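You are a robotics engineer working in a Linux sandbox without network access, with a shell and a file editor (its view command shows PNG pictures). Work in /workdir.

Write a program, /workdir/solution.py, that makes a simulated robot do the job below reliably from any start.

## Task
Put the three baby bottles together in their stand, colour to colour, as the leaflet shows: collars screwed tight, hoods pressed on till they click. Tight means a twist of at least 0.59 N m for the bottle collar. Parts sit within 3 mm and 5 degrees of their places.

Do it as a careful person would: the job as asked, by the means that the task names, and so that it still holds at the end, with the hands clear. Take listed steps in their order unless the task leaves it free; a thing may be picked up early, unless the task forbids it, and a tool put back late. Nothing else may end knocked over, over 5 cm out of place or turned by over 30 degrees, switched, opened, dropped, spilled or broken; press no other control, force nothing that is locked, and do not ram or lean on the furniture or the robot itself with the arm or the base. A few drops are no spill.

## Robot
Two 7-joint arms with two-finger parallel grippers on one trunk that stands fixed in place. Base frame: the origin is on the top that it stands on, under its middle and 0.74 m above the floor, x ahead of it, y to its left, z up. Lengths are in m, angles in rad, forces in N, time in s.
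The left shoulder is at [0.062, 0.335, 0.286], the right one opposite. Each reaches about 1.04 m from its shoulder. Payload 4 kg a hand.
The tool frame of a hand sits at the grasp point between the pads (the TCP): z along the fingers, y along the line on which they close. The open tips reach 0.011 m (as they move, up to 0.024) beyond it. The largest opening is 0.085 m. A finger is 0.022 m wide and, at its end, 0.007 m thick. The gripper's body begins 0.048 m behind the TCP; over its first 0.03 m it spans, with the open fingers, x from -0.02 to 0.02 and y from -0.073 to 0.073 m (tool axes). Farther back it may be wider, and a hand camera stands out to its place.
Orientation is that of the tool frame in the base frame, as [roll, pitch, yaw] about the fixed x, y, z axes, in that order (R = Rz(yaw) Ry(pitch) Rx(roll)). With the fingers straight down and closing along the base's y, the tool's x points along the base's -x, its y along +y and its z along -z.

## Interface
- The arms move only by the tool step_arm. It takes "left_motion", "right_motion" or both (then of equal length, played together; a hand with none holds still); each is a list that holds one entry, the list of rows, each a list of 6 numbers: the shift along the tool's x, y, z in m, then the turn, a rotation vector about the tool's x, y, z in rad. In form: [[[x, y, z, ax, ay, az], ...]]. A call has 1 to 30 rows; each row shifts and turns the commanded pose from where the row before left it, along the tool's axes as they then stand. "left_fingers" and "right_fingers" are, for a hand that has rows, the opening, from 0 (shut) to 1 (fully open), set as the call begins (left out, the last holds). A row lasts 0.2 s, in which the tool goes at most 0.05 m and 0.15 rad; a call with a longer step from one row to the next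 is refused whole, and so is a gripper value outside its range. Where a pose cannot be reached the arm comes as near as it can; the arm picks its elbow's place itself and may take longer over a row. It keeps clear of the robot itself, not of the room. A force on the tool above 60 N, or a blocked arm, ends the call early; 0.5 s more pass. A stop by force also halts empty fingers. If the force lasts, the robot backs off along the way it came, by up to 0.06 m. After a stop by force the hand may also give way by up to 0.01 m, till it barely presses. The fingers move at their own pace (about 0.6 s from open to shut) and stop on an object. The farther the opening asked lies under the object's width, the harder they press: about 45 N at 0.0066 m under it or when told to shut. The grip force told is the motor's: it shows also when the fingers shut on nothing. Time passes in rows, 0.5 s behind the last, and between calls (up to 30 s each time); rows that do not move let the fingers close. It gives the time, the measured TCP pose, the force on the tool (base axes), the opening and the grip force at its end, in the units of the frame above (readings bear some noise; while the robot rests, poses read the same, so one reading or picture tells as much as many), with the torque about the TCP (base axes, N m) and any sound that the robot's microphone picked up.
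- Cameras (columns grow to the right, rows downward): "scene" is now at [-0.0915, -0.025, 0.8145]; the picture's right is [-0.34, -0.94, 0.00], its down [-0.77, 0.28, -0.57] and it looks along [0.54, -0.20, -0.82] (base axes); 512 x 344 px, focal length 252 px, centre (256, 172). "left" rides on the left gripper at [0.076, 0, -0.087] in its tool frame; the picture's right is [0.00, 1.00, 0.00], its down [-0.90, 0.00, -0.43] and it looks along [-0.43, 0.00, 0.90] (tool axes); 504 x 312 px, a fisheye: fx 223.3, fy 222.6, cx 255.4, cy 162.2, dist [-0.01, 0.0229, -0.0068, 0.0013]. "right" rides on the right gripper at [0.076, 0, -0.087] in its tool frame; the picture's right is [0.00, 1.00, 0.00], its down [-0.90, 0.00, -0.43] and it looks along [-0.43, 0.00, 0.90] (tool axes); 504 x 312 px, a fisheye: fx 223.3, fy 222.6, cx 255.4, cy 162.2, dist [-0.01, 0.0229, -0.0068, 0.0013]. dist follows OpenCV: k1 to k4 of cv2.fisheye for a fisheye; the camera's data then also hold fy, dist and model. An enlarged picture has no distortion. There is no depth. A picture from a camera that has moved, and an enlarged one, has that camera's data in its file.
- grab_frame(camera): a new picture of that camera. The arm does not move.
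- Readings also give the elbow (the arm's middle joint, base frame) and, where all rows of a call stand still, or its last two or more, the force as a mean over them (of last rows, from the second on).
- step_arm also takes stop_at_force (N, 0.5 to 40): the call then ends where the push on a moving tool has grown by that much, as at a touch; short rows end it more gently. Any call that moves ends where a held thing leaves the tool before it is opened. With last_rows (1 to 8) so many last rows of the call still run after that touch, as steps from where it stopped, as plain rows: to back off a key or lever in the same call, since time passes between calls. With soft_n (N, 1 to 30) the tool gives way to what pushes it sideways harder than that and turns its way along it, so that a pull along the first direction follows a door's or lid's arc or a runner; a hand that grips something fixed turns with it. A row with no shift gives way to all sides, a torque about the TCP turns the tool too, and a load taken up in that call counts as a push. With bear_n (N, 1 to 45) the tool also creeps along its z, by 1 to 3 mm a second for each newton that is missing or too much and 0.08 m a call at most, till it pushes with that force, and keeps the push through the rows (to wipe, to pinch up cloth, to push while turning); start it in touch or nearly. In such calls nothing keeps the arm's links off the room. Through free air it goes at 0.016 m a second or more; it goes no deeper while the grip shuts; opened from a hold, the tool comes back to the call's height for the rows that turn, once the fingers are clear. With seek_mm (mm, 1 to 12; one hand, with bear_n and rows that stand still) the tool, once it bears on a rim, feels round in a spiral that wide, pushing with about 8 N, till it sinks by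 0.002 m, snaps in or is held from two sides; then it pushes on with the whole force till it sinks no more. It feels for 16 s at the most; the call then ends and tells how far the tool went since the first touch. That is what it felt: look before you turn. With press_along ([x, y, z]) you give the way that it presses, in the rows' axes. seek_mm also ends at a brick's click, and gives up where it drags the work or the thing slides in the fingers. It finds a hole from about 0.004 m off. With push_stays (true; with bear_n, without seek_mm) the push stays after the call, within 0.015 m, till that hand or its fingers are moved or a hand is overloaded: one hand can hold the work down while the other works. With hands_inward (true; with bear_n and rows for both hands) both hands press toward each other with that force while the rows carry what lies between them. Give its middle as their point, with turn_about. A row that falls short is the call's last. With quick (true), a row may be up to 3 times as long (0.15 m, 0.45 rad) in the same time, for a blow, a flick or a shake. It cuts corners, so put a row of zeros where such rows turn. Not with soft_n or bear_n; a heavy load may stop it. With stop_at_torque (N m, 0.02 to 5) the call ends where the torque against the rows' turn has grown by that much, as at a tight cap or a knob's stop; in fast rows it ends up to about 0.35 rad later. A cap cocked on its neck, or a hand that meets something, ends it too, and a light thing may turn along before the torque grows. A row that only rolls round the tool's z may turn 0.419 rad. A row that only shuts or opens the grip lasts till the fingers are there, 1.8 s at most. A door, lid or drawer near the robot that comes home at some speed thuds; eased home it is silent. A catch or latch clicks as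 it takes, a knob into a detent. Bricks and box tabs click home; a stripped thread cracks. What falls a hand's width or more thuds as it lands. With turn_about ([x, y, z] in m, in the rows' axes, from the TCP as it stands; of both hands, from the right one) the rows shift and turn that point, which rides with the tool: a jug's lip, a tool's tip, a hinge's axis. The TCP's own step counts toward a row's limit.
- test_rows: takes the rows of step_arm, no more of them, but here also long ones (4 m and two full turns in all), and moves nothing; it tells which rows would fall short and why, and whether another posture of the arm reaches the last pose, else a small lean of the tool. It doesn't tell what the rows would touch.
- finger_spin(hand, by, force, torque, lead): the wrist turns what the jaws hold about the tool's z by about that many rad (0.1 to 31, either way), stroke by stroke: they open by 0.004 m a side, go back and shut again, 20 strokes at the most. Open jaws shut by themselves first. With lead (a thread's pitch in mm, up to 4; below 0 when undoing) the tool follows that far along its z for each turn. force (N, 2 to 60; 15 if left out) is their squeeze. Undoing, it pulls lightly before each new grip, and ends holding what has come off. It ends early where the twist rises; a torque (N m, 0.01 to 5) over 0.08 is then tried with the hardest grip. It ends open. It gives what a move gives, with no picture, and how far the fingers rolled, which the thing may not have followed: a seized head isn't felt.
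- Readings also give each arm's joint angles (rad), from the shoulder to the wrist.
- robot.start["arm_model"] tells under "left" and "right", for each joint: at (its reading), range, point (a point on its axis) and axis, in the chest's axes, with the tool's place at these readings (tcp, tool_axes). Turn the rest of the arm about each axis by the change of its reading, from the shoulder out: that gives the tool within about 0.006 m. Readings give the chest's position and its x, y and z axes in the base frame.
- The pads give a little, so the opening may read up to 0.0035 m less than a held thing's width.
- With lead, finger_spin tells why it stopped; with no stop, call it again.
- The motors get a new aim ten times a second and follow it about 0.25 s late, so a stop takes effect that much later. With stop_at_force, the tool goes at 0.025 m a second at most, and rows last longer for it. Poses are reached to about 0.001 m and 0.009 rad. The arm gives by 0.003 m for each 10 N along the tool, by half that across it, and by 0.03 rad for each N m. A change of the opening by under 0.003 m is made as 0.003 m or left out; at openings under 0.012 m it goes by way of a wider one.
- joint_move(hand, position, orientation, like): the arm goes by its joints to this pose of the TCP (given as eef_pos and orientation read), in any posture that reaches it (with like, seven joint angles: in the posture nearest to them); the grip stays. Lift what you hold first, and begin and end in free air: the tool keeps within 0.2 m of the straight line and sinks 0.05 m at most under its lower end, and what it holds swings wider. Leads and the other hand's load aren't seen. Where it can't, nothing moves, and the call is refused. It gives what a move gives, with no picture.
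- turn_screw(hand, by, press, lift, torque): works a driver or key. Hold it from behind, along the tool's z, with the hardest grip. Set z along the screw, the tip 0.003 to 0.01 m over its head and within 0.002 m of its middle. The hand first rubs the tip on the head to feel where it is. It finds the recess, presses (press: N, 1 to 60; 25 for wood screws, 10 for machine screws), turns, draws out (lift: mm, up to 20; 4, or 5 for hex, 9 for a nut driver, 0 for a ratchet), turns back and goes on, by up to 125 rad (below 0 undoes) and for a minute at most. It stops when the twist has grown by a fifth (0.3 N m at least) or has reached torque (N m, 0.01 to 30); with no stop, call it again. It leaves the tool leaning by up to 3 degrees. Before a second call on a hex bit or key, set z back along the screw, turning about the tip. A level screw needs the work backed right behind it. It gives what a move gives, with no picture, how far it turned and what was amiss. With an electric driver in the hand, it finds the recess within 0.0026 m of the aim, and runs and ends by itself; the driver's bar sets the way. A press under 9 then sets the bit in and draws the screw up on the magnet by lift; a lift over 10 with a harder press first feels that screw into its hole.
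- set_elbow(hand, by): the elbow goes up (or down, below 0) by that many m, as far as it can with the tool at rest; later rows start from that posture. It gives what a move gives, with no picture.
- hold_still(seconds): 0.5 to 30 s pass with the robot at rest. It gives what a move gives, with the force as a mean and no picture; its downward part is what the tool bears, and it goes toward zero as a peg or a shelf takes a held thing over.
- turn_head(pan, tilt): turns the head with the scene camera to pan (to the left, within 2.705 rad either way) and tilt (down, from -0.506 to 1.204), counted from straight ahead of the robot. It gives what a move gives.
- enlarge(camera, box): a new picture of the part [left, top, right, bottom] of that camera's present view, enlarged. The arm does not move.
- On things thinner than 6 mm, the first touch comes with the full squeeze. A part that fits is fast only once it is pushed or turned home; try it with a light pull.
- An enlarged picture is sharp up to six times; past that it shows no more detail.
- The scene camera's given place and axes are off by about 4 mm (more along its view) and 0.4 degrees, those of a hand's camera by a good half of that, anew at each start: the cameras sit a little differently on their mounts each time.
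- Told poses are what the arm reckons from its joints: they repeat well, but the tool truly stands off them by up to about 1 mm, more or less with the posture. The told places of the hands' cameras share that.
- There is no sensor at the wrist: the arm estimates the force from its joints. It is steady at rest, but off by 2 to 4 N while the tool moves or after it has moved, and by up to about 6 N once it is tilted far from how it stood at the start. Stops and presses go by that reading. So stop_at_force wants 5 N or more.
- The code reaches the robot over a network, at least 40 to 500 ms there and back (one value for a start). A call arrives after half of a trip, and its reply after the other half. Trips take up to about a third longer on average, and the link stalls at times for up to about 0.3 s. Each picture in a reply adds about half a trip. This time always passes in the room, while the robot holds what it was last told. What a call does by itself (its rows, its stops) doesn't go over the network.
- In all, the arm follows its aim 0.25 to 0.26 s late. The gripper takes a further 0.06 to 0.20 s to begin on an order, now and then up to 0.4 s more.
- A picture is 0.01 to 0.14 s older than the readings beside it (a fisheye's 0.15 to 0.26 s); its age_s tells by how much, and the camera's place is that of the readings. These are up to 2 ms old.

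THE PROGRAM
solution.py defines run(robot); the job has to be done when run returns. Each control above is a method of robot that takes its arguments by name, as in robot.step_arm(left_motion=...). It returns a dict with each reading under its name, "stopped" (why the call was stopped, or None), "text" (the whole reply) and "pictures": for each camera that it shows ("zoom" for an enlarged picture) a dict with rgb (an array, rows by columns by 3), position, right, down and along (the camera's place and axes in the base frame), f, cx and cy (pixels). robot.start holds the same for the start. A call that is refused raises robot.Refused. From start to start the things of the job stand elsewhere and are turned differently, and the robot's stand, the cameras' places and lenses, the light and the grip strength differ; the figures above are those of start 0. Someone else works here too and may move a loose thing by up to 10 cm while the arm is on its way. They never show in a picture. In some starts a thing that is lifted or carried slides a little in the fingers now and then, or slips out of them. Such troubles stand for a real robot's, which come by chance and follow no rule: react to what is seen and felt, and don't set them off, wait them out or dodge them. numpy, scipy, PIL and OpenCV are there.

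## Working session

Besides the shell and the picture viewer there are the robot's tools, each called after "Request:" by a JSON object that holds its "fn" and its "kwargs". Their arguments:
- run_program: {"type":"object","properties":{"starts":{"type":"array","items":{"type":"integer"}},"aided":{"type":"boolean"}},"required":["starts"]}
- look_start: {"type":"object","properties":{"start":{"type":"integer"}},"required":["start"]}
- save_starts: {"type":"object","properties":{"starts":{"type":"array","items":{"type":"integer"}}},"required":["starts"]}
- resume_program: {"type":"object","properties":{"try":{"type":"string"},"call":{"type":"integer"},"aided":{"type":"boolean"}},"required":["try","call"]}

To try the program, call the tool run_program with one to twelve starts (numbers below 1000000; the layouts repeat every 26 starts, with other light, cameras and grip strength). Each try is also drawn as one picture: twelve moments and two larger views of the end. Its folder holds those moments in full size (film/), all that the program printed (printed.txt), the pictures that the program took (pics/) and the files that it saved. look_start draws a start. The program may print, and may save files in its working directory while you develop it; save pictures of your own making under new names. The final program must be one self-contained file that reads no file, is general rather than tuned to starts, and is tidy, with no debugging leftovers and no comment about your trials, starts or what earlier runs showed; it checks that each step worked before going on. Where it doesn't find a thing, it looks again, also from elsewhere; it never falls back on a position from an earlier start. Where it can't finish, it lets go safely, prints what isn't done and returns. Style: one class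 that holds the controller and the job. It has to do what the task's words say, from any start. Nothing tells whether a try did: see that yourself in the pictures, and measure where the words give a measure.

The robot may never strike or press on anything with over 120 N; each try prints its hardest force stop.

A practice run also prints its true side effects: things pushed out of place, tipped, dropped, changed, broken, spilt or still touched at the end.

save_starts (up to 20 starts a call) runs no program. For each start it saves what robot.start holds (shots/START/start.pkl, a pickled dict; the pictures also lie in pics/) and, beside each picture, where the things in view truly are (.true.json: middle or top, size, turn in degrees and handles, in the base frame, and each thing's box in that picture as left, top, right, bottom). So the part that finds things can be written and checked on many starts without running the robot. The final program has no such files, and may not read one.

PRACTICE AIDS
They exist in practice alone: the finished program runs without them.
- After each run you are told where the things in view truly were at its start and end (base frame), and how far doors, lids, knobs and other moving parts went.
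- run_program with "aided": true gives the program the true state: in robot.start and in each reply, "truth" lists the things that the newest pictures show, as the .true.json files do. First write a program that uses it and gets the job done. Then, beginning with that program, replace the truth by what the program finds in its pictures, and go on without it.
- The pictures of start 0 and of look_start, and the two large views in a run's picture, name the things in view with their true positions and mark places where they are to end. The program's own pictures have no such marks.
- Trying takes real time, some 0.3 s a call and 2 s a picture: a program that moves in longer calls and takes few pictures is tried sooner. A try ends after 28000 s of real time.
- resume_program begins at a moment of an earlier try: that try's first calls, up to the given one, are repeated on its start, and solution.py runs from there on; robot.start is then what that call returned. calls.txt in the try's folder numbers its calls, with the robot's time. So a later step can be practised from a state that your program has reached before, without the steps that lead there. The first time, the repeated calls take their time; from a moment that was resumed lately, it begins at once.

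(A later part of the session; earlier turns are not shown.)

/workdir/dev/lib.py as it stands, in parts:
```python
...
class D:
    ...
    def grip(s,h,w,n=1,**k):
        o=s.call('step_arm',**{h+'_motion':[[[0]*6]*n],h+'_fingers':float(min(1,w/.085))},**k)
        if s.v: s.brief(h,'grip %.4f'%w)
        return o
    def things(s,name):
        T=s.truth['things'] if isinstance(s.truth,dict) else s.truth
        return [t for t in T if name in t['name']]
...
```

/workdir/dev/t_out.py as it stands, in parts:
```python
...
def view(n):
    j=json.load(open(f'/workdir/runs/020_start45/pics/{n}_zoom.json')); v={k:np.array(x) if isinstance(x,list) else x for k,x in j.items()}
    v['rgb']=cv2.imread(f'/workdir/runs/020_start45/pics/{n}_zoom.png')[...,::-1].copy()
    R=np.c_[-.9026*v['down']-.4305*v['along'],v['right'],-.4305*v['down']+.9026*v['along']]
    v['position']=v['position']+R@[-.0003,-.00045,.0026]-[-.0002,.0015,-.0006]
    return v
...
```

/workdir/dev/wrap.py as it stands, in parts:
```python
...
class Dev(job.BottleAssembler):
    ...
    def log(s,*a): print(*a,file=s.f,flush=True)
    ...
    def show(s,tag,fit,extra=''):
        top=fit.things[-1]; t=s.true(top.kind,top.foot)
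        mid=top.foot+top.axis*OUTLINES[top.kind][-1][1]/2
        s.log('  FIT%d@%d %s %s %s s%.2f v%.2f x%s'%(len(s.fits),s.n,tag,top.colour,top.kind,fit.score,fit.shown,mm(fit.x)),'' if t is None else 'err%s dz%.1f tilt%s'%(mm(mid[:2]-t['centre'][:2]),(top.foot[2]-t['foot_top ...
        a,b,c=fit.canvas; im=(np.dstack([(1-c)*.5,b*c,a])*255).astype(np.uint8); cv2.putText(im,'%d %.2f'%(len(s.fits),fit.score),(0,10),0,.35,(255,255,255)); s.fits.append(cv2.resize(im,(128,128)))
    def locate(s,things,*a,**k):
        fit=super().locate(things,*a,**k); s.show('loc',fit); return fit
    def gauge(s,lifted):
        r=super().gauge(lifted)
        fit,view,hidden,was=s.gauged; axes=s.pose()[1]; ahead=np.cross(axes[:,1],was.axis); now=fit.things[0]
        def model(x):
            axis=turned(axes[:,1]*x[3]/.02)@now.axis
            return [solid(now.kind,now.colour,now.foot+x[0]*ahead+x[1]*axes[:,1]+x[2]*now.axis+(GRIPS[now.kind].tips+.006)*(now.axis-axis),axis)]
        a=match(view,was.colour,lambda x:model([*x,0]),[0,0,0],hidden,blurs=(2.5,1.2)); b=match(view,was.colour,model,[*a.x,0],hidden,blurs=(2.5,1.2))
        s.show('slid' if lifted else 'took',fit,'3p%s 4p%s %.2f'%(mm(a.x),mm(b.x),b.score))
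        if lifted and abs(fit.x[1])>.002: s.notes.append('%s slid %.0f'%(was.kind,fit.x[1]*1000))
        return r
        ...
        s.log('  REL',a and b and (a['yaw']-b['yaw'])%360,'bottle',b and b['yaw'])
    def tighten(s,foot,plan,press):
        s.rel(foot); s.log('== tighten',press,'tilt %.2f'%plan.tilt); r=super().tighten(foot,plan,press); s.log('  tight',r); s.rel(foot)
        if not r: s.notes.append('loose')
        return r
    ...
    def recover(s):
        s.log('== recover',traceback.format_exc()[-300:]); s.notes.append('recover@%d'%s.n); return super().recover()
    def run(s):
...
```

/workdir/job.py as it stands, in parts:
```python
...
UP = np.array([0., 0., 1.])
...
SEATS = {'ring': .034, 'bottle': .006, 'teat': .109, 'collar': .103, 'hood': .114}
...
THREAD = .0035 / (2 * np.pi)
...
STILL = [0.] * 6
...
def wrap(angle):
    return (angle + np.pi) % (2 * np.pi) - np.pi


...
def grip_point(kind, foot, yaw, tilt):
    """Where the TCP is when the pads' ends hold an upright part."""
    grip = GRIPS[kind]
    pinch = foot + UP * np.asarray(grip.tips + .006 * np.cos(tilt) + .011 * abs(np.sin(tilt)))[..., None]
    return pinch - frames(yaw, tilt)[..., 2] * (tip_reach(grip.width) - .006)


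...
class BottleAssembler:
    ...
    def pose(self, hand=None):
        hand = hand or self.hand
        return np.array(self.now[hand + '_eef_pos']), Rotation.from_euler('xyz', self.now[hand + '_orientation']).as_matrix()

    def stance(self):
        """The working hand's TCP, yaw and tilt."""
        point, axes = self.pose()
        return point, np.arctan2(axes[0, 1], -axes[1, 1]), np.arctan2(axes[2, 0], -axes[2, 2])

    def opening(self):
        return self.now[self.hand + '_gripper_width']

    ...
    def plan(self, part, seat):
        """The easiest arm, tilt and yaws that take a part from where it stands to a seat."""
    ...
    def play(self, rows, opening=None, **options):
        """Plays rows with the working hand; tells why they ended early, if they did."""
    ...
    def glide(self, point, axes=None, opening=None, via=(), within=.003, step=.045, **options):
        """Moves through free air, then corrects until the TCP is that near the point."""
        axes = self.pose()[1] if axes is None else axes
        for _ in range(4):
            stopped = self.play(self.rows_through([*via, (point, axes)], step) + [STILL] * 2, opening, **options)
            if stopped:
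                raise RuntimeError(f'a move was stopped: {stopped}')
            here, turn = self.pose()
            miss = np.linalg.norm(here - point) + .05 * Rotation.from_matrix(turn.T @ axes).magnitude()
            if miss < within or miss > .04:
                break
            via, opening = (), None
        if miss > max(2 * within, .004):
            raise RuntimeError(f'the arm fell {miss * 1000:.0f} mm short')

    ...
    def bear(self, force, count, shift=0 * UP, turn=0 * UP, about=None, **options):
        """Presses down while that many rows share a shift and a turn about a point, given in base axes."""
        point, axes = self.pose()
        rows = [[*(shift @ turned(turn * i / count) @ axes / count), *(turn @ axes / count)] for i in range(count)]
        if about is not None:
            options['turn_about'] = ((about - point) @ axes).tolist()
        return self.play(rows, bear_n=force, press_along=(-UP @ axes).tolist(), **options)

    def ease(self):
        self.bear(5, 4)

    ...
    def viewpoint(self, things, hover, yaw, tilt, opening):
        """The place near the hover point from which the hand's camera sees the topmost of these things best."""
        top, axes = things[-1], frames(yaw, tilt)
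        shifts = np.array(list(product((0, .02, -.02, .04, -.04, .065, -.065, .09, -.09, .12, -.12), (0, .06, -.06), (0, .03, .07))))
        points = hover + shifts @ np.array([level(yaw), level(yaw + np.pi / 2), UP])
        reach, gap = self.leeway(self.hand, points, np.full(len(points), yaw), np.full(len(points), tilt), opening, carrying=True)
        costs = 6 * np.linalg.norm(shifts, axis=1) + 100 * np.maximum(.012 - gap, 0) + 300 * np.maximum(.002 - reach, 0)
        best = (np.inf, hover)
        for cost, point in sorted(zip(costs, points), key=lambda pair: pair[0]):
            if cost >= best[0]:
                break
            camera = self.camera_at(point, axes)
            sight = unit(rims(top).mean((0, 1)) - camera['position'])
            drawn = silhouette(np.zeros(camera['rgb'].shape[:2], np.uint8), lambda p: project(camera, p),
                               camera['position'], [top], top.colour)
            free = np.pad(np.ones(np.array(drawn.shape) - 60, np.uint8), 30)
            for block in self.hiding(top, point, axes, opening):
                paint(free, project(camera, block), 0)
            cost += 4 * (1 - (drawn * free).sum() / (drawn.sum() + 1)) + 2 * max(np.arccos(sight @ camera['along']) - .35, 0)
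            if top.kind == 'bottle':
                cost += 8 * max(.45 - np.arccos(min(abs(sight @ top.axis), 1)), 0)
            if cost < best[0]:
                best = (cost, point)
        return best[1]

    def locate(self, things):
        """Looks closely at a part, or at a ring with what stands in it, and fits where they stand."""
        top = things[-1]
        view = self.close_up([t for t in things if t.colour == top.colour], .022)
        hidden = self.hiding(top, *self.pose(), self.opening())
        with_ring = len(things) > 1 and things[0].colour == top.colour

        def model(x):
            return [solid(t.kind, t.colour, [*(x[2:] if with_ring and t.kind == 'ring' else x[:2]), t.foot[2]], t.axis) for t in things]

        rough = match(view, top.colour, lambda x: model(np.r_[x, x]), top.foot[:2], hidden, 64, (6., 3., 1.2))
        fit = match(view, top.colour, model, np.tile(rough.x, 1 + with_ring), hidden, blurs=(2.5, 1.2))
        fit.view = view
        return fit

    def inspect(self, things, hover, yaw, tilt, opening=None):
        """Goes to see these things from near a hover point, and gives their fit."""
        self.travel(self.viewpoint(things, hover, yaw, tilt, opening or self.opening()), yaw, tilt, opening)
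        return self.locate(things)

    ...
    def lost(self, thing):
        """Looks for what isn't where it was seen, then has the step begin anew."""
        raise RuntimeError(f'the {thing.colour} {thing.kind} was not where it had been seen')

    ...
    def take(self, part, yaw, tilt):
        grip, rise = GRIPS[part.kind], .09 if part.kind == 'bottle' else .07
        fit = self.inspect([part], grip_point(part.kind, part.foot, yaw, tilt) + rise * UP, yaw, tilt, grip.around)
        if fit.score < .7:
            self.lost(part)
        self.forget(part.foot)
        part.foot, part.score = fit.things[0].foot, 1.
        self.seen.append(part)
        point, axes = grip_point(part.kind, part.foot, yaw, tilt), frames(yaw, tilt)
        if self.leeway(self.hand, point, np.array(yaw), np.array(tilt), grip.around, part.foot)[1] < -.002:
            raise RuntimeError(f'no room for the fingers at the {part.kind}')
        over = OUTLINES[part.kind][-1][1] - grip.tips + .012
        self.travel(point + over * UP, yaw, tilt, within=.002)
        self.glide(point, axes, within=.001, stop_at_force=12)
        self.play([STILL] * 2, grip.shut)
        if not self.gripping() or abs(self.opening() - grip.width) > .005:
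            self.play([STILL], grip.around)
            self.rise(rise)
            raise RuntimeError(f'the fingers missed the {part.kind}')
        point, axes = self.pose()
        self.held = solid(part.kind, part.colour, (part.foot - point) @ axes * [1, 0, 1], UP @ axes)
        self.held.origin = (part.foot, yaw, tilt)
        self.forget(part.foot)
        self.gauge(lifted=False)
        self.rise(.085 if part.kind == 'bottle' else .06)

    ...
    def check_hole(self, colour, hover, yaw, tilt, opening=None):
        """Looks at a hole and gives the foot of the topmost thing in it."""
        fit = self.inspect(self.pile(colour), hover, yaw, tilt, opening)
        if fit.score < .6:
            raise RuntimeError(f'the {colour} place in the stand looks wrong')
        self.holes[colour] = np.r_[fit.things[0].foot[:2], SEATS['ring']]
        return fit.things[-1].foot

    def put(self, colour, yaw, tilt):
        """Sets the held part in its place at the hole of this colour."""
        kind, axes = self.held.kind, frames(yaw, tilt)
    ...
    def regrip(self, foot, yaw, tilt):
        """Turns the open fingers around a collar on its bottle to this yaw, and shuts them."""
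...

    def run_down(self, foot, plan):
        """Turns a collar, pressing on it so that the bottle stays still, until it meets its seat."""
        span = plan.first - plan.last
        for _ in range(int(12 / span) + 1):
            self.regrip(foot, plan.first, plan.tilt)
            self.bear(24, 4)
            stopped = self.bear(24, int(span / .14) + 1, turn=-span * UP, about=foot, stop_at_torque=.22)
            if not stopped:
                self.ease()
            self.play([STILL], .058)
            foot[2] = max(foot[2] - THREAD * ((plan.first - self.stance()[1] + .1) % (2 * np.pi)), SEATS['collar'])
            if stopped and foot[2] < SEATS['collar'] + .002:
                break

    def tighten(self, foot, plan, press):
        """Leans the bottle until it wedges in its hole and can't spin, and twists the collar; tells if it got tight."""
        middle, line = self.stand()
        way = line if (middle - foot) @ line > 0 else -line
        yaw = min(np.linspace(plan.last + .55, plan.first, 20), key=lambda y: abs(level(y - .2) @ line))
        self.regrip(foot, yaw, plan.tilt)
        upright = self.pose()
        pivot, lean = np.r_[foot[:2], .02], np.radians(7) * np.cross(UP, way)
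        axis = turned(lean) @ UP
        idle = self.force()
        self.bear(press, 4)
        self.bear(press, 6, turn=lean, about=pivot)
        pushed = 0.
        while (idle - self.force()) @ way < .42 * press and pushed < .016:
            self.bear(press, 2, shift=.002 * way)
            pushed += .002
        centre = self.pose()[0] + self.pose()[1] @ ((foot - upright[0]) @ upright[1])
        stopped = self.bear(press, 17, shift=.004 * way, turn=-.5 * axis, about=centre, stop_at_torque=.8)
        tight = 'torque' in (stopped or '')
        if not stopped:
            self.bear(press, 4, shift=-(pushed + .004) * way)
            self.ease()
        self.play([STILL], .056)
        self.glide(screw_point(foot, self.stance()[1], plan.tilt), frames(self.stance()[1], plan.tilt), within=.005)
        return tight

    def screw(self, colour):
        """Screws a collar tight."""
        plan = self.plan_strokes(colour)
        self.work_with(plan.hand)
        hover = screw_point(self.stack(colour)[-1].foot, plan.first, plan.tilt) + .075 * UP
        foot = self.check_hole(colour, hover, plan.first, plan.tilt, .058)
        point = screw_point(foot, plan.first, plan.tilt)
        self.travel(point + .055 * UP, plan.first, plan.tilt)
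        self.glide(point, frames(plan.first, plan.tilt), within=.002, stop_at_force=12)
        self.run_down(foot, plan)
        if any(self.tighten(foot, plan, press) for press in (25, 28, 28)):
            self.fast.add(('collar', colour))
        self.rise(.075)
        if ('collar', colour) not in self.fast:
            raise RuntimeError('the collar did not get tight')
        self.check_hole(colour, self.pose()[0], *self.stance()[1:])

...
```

```bash
cd /workdir/runs/022_start51 && n=$(grep -n "== recover" log.txt | head -1 | cut -d: -f1); sed -n "$((n-8)),$((n+34))p" log.txt | cut -c1-260; grep -n -A1 "== search" log.txt | cut -c1-600
```

```text
  #281 sr17 bear=28 torq=0.8 p(477.6 -164.5 124.9) y1.56 t-0.04 F(-15 -6 28) T(-0.22 0.35 0.14) w47.6 g44
  #282 sr4 bear=28 p(475.6 -165.0 124.5) y1.56 t-0.03 F(-5 -3 25) T(0.08 -0.14 0.14) w47.6 g43
  #283 sr4 bear=5 p(475.4 -165.6 124.7) y1.56 t-0.02 F(-1 -0 5) T(0.26 -0.42 0.13) w47.6 g44
  #284 sr1 fing=56 p(475.4 -165.7 124.8) y1.56 t-0.02 F(-1 -0 1) T(0.02 -0.40 0.05) w56.6 g0
  #285 sr3  p(463.2 -168.4 121.8) y1.56 t-0.01 F(-2 0 0) T(0.01 -0.56 0.01) w56.6 g0
  tight False
  REL 195.0 bottle 1.0
  #287 sr4  p(462.8 -168.0 197.1) y1.56 t-0.01 F(-1 0 -0) T(-0.19 -0.17 0.10) w56.6 g0
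== recover 
  File "/workdir/dev/wrap.py", line 84, in f
    return getattr(job.BottleAssembler,name)(s,*a,**k)
           ~~~~~~~~~~~~~~~~~~~~~~~~~~~~~~~~~^^^^^^^^^^
  File "/workdir/job.py", line 1052, in screw
    raise RuntimeError('the collar did not get tight')
RuntimeError: the collar did not get tight

  #288 sr1 fing=68.6 p(462.9 -168.1 196.9) y1.56 t-0.01 F(-1 0 -0) T(-0.18 -0.17 0.10) w68.3 g0
  #289 sr3  p(462.9 -168.4 229.6) y1.56 t-0.01 F(-2 -1 -0) T(0.04 -0.33 0.02) w68.3 g0
  #290 sr13  p(375.5 -283.3 466.9) y0.14 t0.01 F(-0 -0 -0) T(-0.09 -0.41 -0.13) w68.3 g0
  #291 jr0  p(404.9 -279.0 807.3) y0.14 t0.89 F(1 1 2) T(0.01 0.09 -0.48) w68.3 g0
== survey -0.18
== search True leaflet [ 0.5191  0.0652 -0.0196] holes {'pink': '(383 -187)', 'blue': '(465 -169)', 'green': '(543 -150)'}
     g hood(248 44) 0.87 e5; p hood(266 -243) 0.73 e5; b hood(156 -181) 0.73 e4; p collar(245 -327) 0.73 e5
== screw blue
  #303 jr0  p(375.9 -283.1 466.4) y0.15 t0.04 F(0 -0 0) T(-0.20 -0.17 0.15) w68.3 g0
  #304 sr23 fing=58 p(465.4 -170.3 202.0) y2.76 t0.00 F(-1 1 -0) T(-0.38 -0.48 0.20) w58.5 g0
  FIT49@305 loc blue collar s0.73 v1.00 x(463.4 -168.1 465.7 -168.2) err(-0.6 -0.1) dz5.0 tilt0 
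  TRUE stand(465 -168) y14 t0 z0.0; bottle(464 -168) y1 t0 z0.006; teat(464 -168) y-177 t0 z0.109; collar(464 -168) y-164 t0 z0.104;
  #306 sr3  p(463.7 -168.0 182.4) y2.76 t-0.01 F(-1 1 1) T(-0.35 -0.34 0.11) w58.5 g0
  #307 sr4 forc=12 p(463.5 -167.9 127.6) y2.76 t-0.00 F(-0 0 -1) T(-0.16 -0.20 0.03) w58.5 g0
  #308 sr13  p(463.7 -167.7 127.8) y2.76 t0.00 F(-1 -0 0) T(-0.15 -0.21 0.06) w58.5 g0
  #309 sr2 fing=30 p(463.8 -167.7 128.0) y2.77 t0.00 F(-1 -1 1) T(-0.11 -0.24 0.03) w47.2 g44
  #310 sr4 bear=24 p(464.1 -167.6 127.8) y2.77 t-0.00 F(-5 -2 25) T(-0.29 -0.05 0.01) w47.2 g44
  #311 sr28 bear=24 torq=0.22 p(464.5 -167.1 127.9) y2.61 t0.00 F(-2 -0 1) T(-0.06 -0.60 0.15) w47.2 g43 stopped in row 3 (right hand): the torque grew by the amount
  #312 sr1 fing=58 p(464.4 -167.1 127.7) y2.61 t0.00 F(-1 -0 -0) T(-0.06 -0.61 0.15) w58.1 g0
  #313 sr13  p(463.7 -168.3 127.6) y2.76 t0.00 F(-1 0 0) T(-0.01 -0.39 0.02) w58.1 g0
  #314 sr2 fing=30 p(463.7 -168.3 127.6) y2.76 t0.00 F(-1 0 1) T(-0.02 -0.39 0.03) w46.4 g44
  #315 sr4 bear=24 p(464.4 -167.6 127.4) y2.77 t0.00 F(-6 -1 25) T(-0.22 -0.06 0.05) w46.4 g43
  #316 sr28 bear=24 torq=0.22 p(465.7 -167.5 126.8) y1.77 t0.00 F(-2 0 1) T(-0.23 -0.40 0.07) w46.4 g44 stopped in row 9 (right hand): the torque grew by the amount
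  #317 sr1 fing=58 p(465.8 -167.4 126.7) y1.77 t0.00 F(-1 0 0) T(-0.20 -0.44 0.08) w58.5 g0
  #318 sr13  p(463.9 -168.6 126.8) y2.77 t-0.00 F(-1 -0 0) T(0.04 -0.35 0.01) w58.5 g0
  #319 sr2 fing=30 p(463.9 -168.6 126.9) y2.77 t-0.00 F(-1 -0 0) T(0.03 -0.34 0.01) w46.4 g44
  #320 sr4 bear=24 p(464.7 -167.3 126.5) y2.76 t-0.00 F(-6 -2 25) T(-0.28 -0.04 0.02) w46.4 g44
8:== search True leaflet [ 0.5191  0.0652 -0.0196] holes {'pink': '(385 -192)', 'blue': '(465 -173)', 'green': '(545 -153)'}
9-     g hood(248 44) 0.87 e5; g bottle(659 -174) 0.85 e8; b bottle(588 -53) 0.85 e7; p bottle(692 -36) 0.85 e7; b collar(439 -56) 0.75 e6; b hood(156 -181) 0.73 e4; p hood(266 -243) 0.73 e5; p collar(245 -327) 0.72 e5; g collar(240 -118) 0.71 e5; a teat(605 -328) 0.69 e7; a teat(689 -292) 0.65 e6; a teat(787 -121) 0.64 e6
--
340:== search True leaflet [ 0.5191  0.0652 -0.0196] holes {'pink': '(383 -187)', 'blue': '(465 -169)', 'green': '(543 -150)'}
341-     g hood(248 44) 0.87 e5; p hood(266 -243) 0.73 e5; b hood(156 -181) 0.73 e4; p collar(245 -327) 0.73 e5
--
536:== search True leaflet [ 0.5191  0.0652 -0.0196] holes {'pink': '(385 -187)', 'blue': '(465 -168)', 'green': '(543 -150)'}
537-     g hood(274 133) 0.90 e4
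```

```bash
cd /workdir/runs/022_start49 && sed -n 498,528p log.txt | cut -c1-220; cd ../022_start51;  n=$(grep -n "== recover" log.txt | tail -1 | cut -d: -f1); sed -n "$((n-6)),$((n+1))p" log.txt | cut -c1-260; sed -n 536,548p log.txt | cut -c1-200; ls ../022_start49 ../022_start49/film
```

```text
== take pink hood (329 -151 0) 0.59 0.14
  #435 sr9 fing=62 p(326.1 -151.4 109.9) y0.59 t0.14 F(1 -0 1) T(0.19 0.23 -0.12) w61.9 g0
  FIT69@436 loc pink hood s0.82 v1.00 x(327.0 -156.4) err(-2.0 -1.4) dz0.0 tilt0 
  #437 sr3  p(324.8 -157.6 78.9) y0.59 t0.14 F(-0 -1 2) T(0.18 -0.03 0.20) w61.9 g0
  #438 sr3 forc=12 p(325.1 -157.6 39.4) y0.59 t0.14 F(-0 -0 2) T(0.25 0.25 0.26) w61.9 g0
  #439 sr2 fing=40 p(325.1 -157.6 39.8) y0.59 t0.14 F(-0 -0 3) T(0.26 0.24 0.25) w43.2 g14
  FIT70@440 took pink hood s0.82 v0.85 x(-0.8 0.4) err(-2.7 -0.0) dz-0.0 tilt0 3p(7.2 0.6 -9.6) 4p(6.9 0.6 -9.3 -0.3) 0.91
  #441 sr4  p(325.6 -157.8 99.7) y0.59 t0.14 F(-0 -0 -1) T(0.16 0.15 -0.02) w43.2 g14
== put pink 0.38 0.14
  #442 sr13  p(666.4 -94.0 218.4) y0.38 t0.14 F(-0 -0 0) T(0.24 0.11 0.04) w43.2 g15
  FIT71@443 loc pink collar s0.93 v1.00 x(706.4 -77.4 704.8 -77.3) err(-0.6 0.6) dz0.0 tilt0 
  TRUE stand(626 -60) y167 t0 z0.0; bottle(707 -78) y-156 t0 z0.006; teat(706 -78) y1 t0 z0.109; collar(707 -78) y40 t0 z0.103;
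  FIT72@444 slid pink hood s0.88 v0.85 x(1.1 -2.0) err(-1.7 -0.6) dz-2.4 tilt0 3p(0.1 -0.0 -0.1) 4p(3.2 0.0 -3.8 2.4) 0.88
  #445 sr8  p(704.3 -77.5 172.2) y0.37 t0.14 F(-0 0 0) T(-0.03 0.04 0.12) w46.3 g27
  #446 sr3 forc=7 p(704.5 -77.5 158.9) y0.37 t0.14 F(-0 -0 3) T(0.13 0.07 0.16) w46.3 g28
  #447 sr10 bear=26 p(707.9 -76.6 155.0) y0.37 t0.15 F(-4 -0 26) T(-0.28 0.08 -0.01) w46.3 g39
  #448 sr4 bear=5 p(706.7 -77.1 155.4) y0.37 t0.15 F(2 1 7) T(0.15 -0.16 -0.06) w46.3 g38
  #449 sr1 fing=56 p(706.4 -77.0 155.0) y0.37 t0.15 F(-1 0 1) T(0.13 0.05 0.04) w56.4 g0
  #450 sr4  p(705.7 -77.1 226.0) y0.38 t0.14 F(-1 -1 2) T(0.40 -0.02 0.19) w56.4 g0
  #451 sr3  p(705.6 -77.3 225.9) y0.38 t0.14 F(-1 -0 1) T(0.18 0.09 0.18) w56.4 g0
  FIT73@452 loc pink hood s0.85 v1.00 x(694.5 -81.7 703.4 -77.8) err(1.5 1.3) dz16.0 tilt26 
  TRUE stand(626 -60) y167 t0 z0.0; bottle(707 -78) y-156 t0 z0.006; teat(706 -78) y1 t0 z0.109; collar(707 -78) y40 t0 z0.103; hood(693 -83) y82 t26 z0.103;
== snap pink
  #453 sr3 fing=60 p(701.4 -79.0 228.2) y0.38 t0.13 F(-1 1 0) T(0.01 0.03 0.01) w60.5 g0
  FIT74@454 loc pink hood s0.85 v1.00 x(694.7 -81.5 703.4 -77.7) err(1.7 1.5) dz16.0 tilt26 
  TRUE stand(626 -60) y167 t0 z0.0; bottle(707 -78) y-156 t0 z0.006; teat(706 -78) y1 t0 z0.109; collar(707 -78) y40 t0 z0.103; hood(693 -83) y82 t26 z0.103;
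  #455 sr3 fing=0 p(691.8 -82.9 229.0) y0.37 t0.14 F(0 -2 1) T(0.52 0.00 0.14) w0.0 g21
  #456 sr6 forc=7 p(692.4 -82.2 188.0) y0.38 t0.15 F(-1 1 6) T(0.17 -0.03 0.14) w0.0 g31
  #457 sr10 bear=45 p(700.8 -78.4 187.3) y0.37 t0.21 F(-1 0 3) T(0.26 -0.25 0.11) w0.0 g31 stops so far: 1 stopped in row 10 (right hand): the arm was blocked; the com
  #458 sr4 bear=5 p(701.4 -78.2 187.2) y0.37 t0.21 F(-2 0 5) T(0.20 -0.24 0.04) w0.0 g32 stops so far: 1
  #459 sr4  p(700.7 -78.9 234.0) y0.37 t0.20 F(0 0 0) T(0.09 0.06 0.01) w0.0 g22 stops so far: 1
  #455 sl13  p(302.7 120.7 466.5) y-0.72 t-0.00 F(1 1 -0) T(-0.27 0.08 0.20) w56.9 g0
  #456 jl0  p(323.8 102.0 806.9) y-0.71 t0.89 F(3 -0 -1) T(-0.15 0.15 0.12) w56.9 g0
  #457 jr0  p(376.2 -283.4 466.1) y0.15 t0.04 F(-2 -0 2) T(0.06 -0.44 0.11) w56.6 g0
== take green hood (248 44 0) 0.12 0.0
  #458 sr15 fing=62 p(248.5 43.8 107.2) y0.12 t0.00 F(-1 -1 0) T(0.10 -0.43 -0.08) w62.4 g0
  FIT74@459 loc green hood s0.94 v0.30 x(263.7 104.0) err(-9.3 -33.0) dz0.0 tilt0 
== recover v/wrap.py", line 84, in f
    return getattr(job.BottleAssembler,name)(s,*a,**k)
== search True leaflet [ 0.5191  0.0652 -0.0196] holes {'pink': '(385 -187)', 'blue': '(465 -168)', 'green': '(543 -150)'}
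     g hood(274 133) 0.90 e4
  #475 jr0  p(375.9 -283.0 466.5) y0.14 t0.05 F(-1 -0 0) T(0.02 -0.29 0.09) w74.5 g0
== take green hood (274 133 0) 3.09 -0.52
  #476 sr26 fing=62 p(243.8 132.3 108.9) y3.10 t-0.52 F(-0 0 2) T(-0.04 -0.07 -0.17) w62.4 g0
  #477 sr3  p(246.8 133.9 110.7) y3.10 t-0.52 F(0 1 1) T(-0.20 -0.10 -0.29) w62.4 g0
  FIT75@478 loc green hood s0.97 v1.00 x(273.6 137.2) err(0.6 0.2) dz0.0 tilt0 
  #479 sr3  p(265.3 138.0 80.2) y3.09 t-0.52 F(-1 0 2) T(-0.10 -0.15 -0.37) w62.4 g0
  #480 sr3 forc=12 p(265.8 137.1 40.7) y3.10 t-0.52 F(0 -0 0) T(0.14 -0.15 0.03) w62.4 g0
  #481 sr2 fing=40 p(265.8 137.4 41.4) y3.09 t-0.52 F(0 -0 2) T(0.08 -0.13 0.01) w44.5 g19
  FIT76@482 took green hood s0.89 v0.89 x(0.0 0.2) err(-0.2 -0.2) dz0.0 tilt0 3p(3.8 0.0 -2.9) 4p(4.4 0.0 -3.7 -1.7) 0.95
  #483 sr4  p(266.0 137.1 101.0) y3.09 t-0.52 F(-0 1 2) T(-0.07 0.07 -0.30) w44.5 g18
== put green 1.2 -0.52
../022_start49:
calls.txt
film
film.png
fits.png
log.txt
pics
printed.txt
solution.py

../022_start49/film:
00_0s.png
01_45s.png
02_67s.png
03_103s.png
04_149s.png
05_187s.png
06_265s.png
07_328s.png
08_458s.png
09_634s.png
10_703s.png
11_821s.png
```

```bash
cd /workdir/runs/022_start49 && ls pics | grep png | sed -n '1,400p' | tr '\n' ' ' | tail -c 1500; cat ../../dev/tile.py; sed -n 430,455p calls.txt | cut -c1-120
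```

```text
000_left.png 000_right.png 000_scene.png 010_scene.png 011_zoom.png 012_zoom.png 013_zoom.png 014_zoom.png 015_zoom.png 016_zoom.png 017_zoom.png 018_zoom.png 019_zoom.png 023_zoom.png 026_zoom.png 028_zoom.png 031_zoom.png 033_zoom.png 036_zoom.png 039_zoom.png 044_zoom.png 048_zoom.png 049_zoom.png 056_zoom.png 059_zoom.png 064_zoom.png 068_zoom.png 069_zoom.png 076_zoom.png 079_zoom.png 084_zoom.png 088_zoom.png 089_zoom.png 097_zoom.png 100_zoom.png 104_zoom.png 108_zoom.png 109_zoom.png 116_zoom.png 118_zoom.png 123_zoom.png 126_zoom.png 127_zoom.png 134_zoom.png 136_zoom.png 141_zoom.png 144_zoom.png 145_zoom.png 152_zoom.png 154_zoom.png 161_zoom.png 164_zoom.png 165_zoom.png 179_zoom.png 181_zoom.png 208_zoom.png 225_zoom.png 226_zoom.png 245_zoom.png 246_zoom.png 262_zoom.png 265_zoom.png 267_zoom.png 271_zoom.png 275_zoom.png 276_zoom.png 282_zoom.png 284_zoom.png 312_zoom.png 323_zoom.png 326_zoom.png 328_zoom.png 332_zoom.png 335_zoom.png 336_zoom.png 342_zoom.png 345_zoom.png 384_zoom.png 404_zoom.png 405_zoom.png 422_zoom.png 425_zoom.png 427_zoom.png 431_zoom.png 434_zoom.png 435_zoom.png 444_zoom.png 446_zoom.png 453_zoom.png 457_zoom.png 461_zoom.png 462_zoom.png 475_zoom.png 477_zoom.png 484_zoom.png 489_zoom.png 492_zoom.png 493_zoom.png 501_zoom.png 503_zoom.png 516_zoom.png 528_zoom.png 541_zoom.png import cv2,sys,numpy as np,glob
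def tile(fs,out='/workdir/pics/a.png',cols=2,w=756,label=True):
    ims=[]
    for f in fs:
        i=cv2.imread(f) if isinstance(f,str) else f
        i=cv2.resize(i,(w,int(i.shape[0]*w/i.shape[1])),interpolation=cv2.INTER_CUBIC if w>i.shape[1] else cv2.INTER_AREA)
        if isinstance(f,str) and label: cv2.putText(i,f.split('/')[-1][:-4],(4,14),0,.45,(0,255,255),1)
        ims.append(i)
    H=max(i.shape[0] for i in ims)
    ims=[np.pad(i,((0,H-i.shape[0]),(0,0),(0,0))) for i in ims]
    while len(ims)%cols: ims.append(np.zeros_like(ims[0]))
    cv2.imwrite(out,np.vstack([np.hstack(ims[i:i+cols]) for i in range(0,len(ims),cols)]))
if __name__=='__main__':
    tile(sys.argv[3:],cols=int(sys.argv[1]),w=int(sys.argv[2]))
430 688.6 s step_arm
431 691.2 s step_arm
432 693.8 s step_arm
433 695.2 s step_arm
434 696.5 s step_arm
435 699.1 s step_arm
436 699.2 s enlarge
437 700.5 s step_arm
438 703.1 s step_arm
439 705.0 s step_arm
440 705.0 s enlarge
441 706.5 s step_arm
442 709.8 s step_arm
443 709.8 s enlarge
444 710.0 s enlarge
445 712.3 s step_arm
446 713.6 s step_arm
447 716.2 s step_arm
448 717.6 s step_arm
449 719.2 s step_arm
450 720.5 s step_arm
451 721.8 s step_arm
452 721.9 s enlarge
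453 723.4 s step_arm
454 723.4 s enlarge
455 724.8 s step_arm
```

```bash
cd /workdir/runs/022_start49/pics && python3 ../../../dev/tile.py 3 420 484_zoom.png 489_zoom.png 492_zoom.png 493_zoom.png 501_zoom.png 503_zoom.png
```

```text
(no output)
```

View /workdir/pics/a.png

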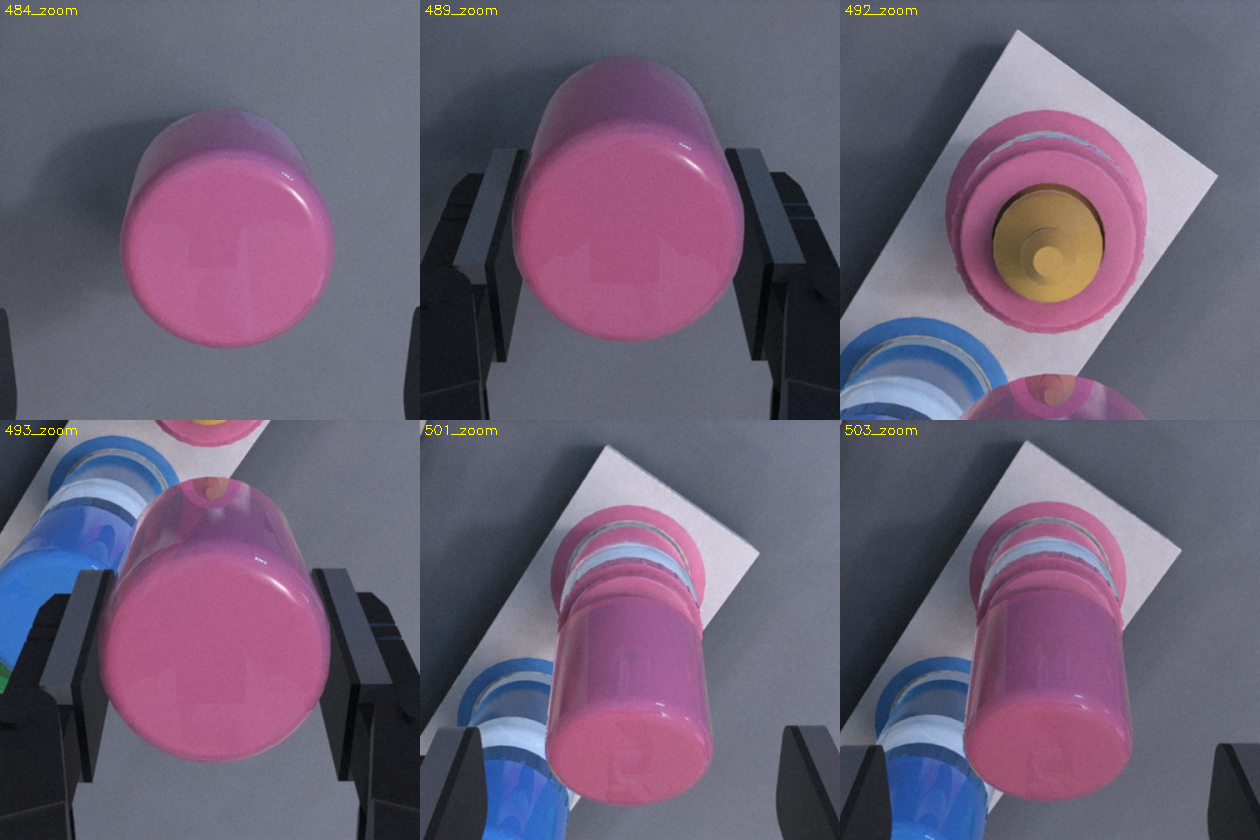

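```bash
cd /workdir && cp job.py dev/job_v2.py && python3 - <<'E'
import re
s=open('job.py').read()
s=s.replace("""2 * max(np.arccos(sight @ camera['along']) - .35, 0)""","""2 * max(np.arccos(min(sight @ camera['along'], 1)) - .35, 0)""")
s=s.replace("""        span = plan.first - plan.last
        for _ in range(int(12 / span) + 1):
            self.regrip(foot, plan.first, plan.tilt)
            self.bear(24, 4)
            stopped = self.bear(24, int(span / .14) + 1, turn=-span * UP, about=foot, stop_at_torque=.22)
            if not stopped:
                self.ease()
            self.play([STILL], .058)
            foot[2] = max(foot[2] - THREAD * ((plan.first - self.stance()[1] + .1) % (2 * np.pi)), SEATS['collar'])
            if stopped and foot[2] < SEATS['collar'] + .002:
                break
""","""        span, stops = plan.first - plan.last, 0
        while most > 0 and stops < 2:
            self.regrip(foot, plan.first, plan.tilt)
            self.bear(24, 4)
            stopped = self.bear(24, int(span / .14) + 1, turn=-span * UP, about=foot, stop_at_torque=.22)
            if not stopped:
                self.ease()
            self.play([STILL], .058)
            turn = (plan.first - self.stance()[1] + .1) % (2 * np.pi)
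            foot[2] = max(foot[2] - THREAD * turn, SEATS['collar'])
            stops = 0 if not stopped or foot[2] > SEATS['collar'] + .002 else 1 + stops * (turn < .7)
            most -= max(turn, .5)
""").replace("def run_down(self, foot, plan):","def run_down(self, foot, plan, most):")
s=s.replace("def tighten(self, foot, plan, press):","def tighten(self, foot, plan, press, torque):")
s=s.replace("about=centre, stop_at_torque=.8)\n        tight = 'torque' in (stopped or '')","about=centre, stop_at_torque=torque)\n        tight = 'torque' in (stopped or '') and self.pose()[0][2] > centre_tcp[2] - .003")
s=s.replace("        centre = self.pose()[0] + self.pose()[1] @","        centre_tcp = self.pose()[0]\n        centre = self.pose()[0] + self.pose()[1] @")
s=s.replace("""        self.run_down(foot, plan)
        if any(self.tighten(foot, plan, press) for press in (25, 28, 28)):
            self.fast.add(('collar', colour))
""","""        for most, press, torque in ((12, 26, .95), (0, 28, .9), (3, 28, .85), (0, 30, .8)):
            self.run_down(foot, plan, most)
            if self.tighten(foot, plan, press, torque):
                self.fast.add(('collar', colour))
                break
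""")
s=s.replace("""        fit = self.inspect([part], grip_point(part.kind, part.foot, yaw, tilt) + rise * UP, yaw, tilt, grip.around)
        if fit.score < .7:
            self.lost(part)
""","""        fit = self.inspect([part], grip_point(part.kind, part.foot, yaw, tilt) + rise * UP, yaw, tilt, grip.around)
        if fit.score < .7 or fit.shown < .6 or np.linalg.norm(fit.things[0].foot - part.foot) > .025:
            self.lost(part)
""")
s=s.replace("""        self.holes[colour] = np.r_[fit.things[0].foot[:2], SEATS['ring']]
        return fit.things[-1].foot
""","""        self.holes[colour] = np.r_[fit.things[0].foot[:2], SEATS['ring']]
        if fit.things[-1].kind == 'bottle':
            return fit.things[0].foot + np.clip(fit.things[-1].foot - fit.things[0].foot, -.001, .001)
        return fit.things[-1].foot
""")
s=s.replace("        for _ in range(4):\n            if not self.search","        for _ in range(7):\n            if not self.search")
s=s.replace("        fit.view = view\n        return fit","        fit.view, fit.hidden = view, hidden\n        return fit")
open('job.py','w').write(s)
s=open('dev/wrap.py').read()
s=s.replace("fit=super().locate(things,*a,**k); s.show('loc',fit); return fit","fit=super().locate(things,*a,**k); s.keep('loc',fit,fit.view,fit.hidden); s.show('loc',fit); return fit")
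s=s.replace("        s.show('slid' if lifted","        s.keep('slid' if lifted else 'took',fit,view,hidden,was)\n        s.show('slid' if lifted")
s=s.replace("    def locate(s,","""    def keep(s,tag,fit,view,hidden,was=None):
        v={k:view[k] for k in('position','right','down','along','f','cx','cy')}; v['png']=cv2.imencode('.jpg',view['rgb'],[1,97,cv2.IMWRITE_JPEG_SAMPLING_FACTOR,cv2.IMWRITE_JPEG_SAMPLING_FACTOR_444])[1]
        with open('fits.pkl','ab') as f: pickle.dump(dict(tag=tag,n=s.n,i=len(s.fits),view=v,hidden=hidden,things=fit.things,score=fit.score,shown=fit.shown,truth=s.truth,pose=s.pose(),cal=s.hand in s.mount_errors,was=was,opening=s.opening()),f)
    def locate(s,""",1)
s=s.replace("def tighten(s,foot,plan,press):","def tighten(s,foot,plan,press,torque):").replace("super().tighten(foot,plan,press)","super().tighten(foot,plan,press,torque)")
s=s.replace("s.log('== recover',traceback.format_exc()[-300:]); s.notes.append('recover@%d'%s.n)","e=traceback.format_exc().strip().split('\\n')[-1][14:70]; s.log('== recover',e); s.notes.append('%s@%d'%(e,s.n))")
open('dev/wrap.py','w').write(s)
E
python3 -c "import job"; df -h /workdir | tail -1; du -sh runs
```

```text
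/dev/vda        252G  2.1G   80G   3% /
699M	runs
```

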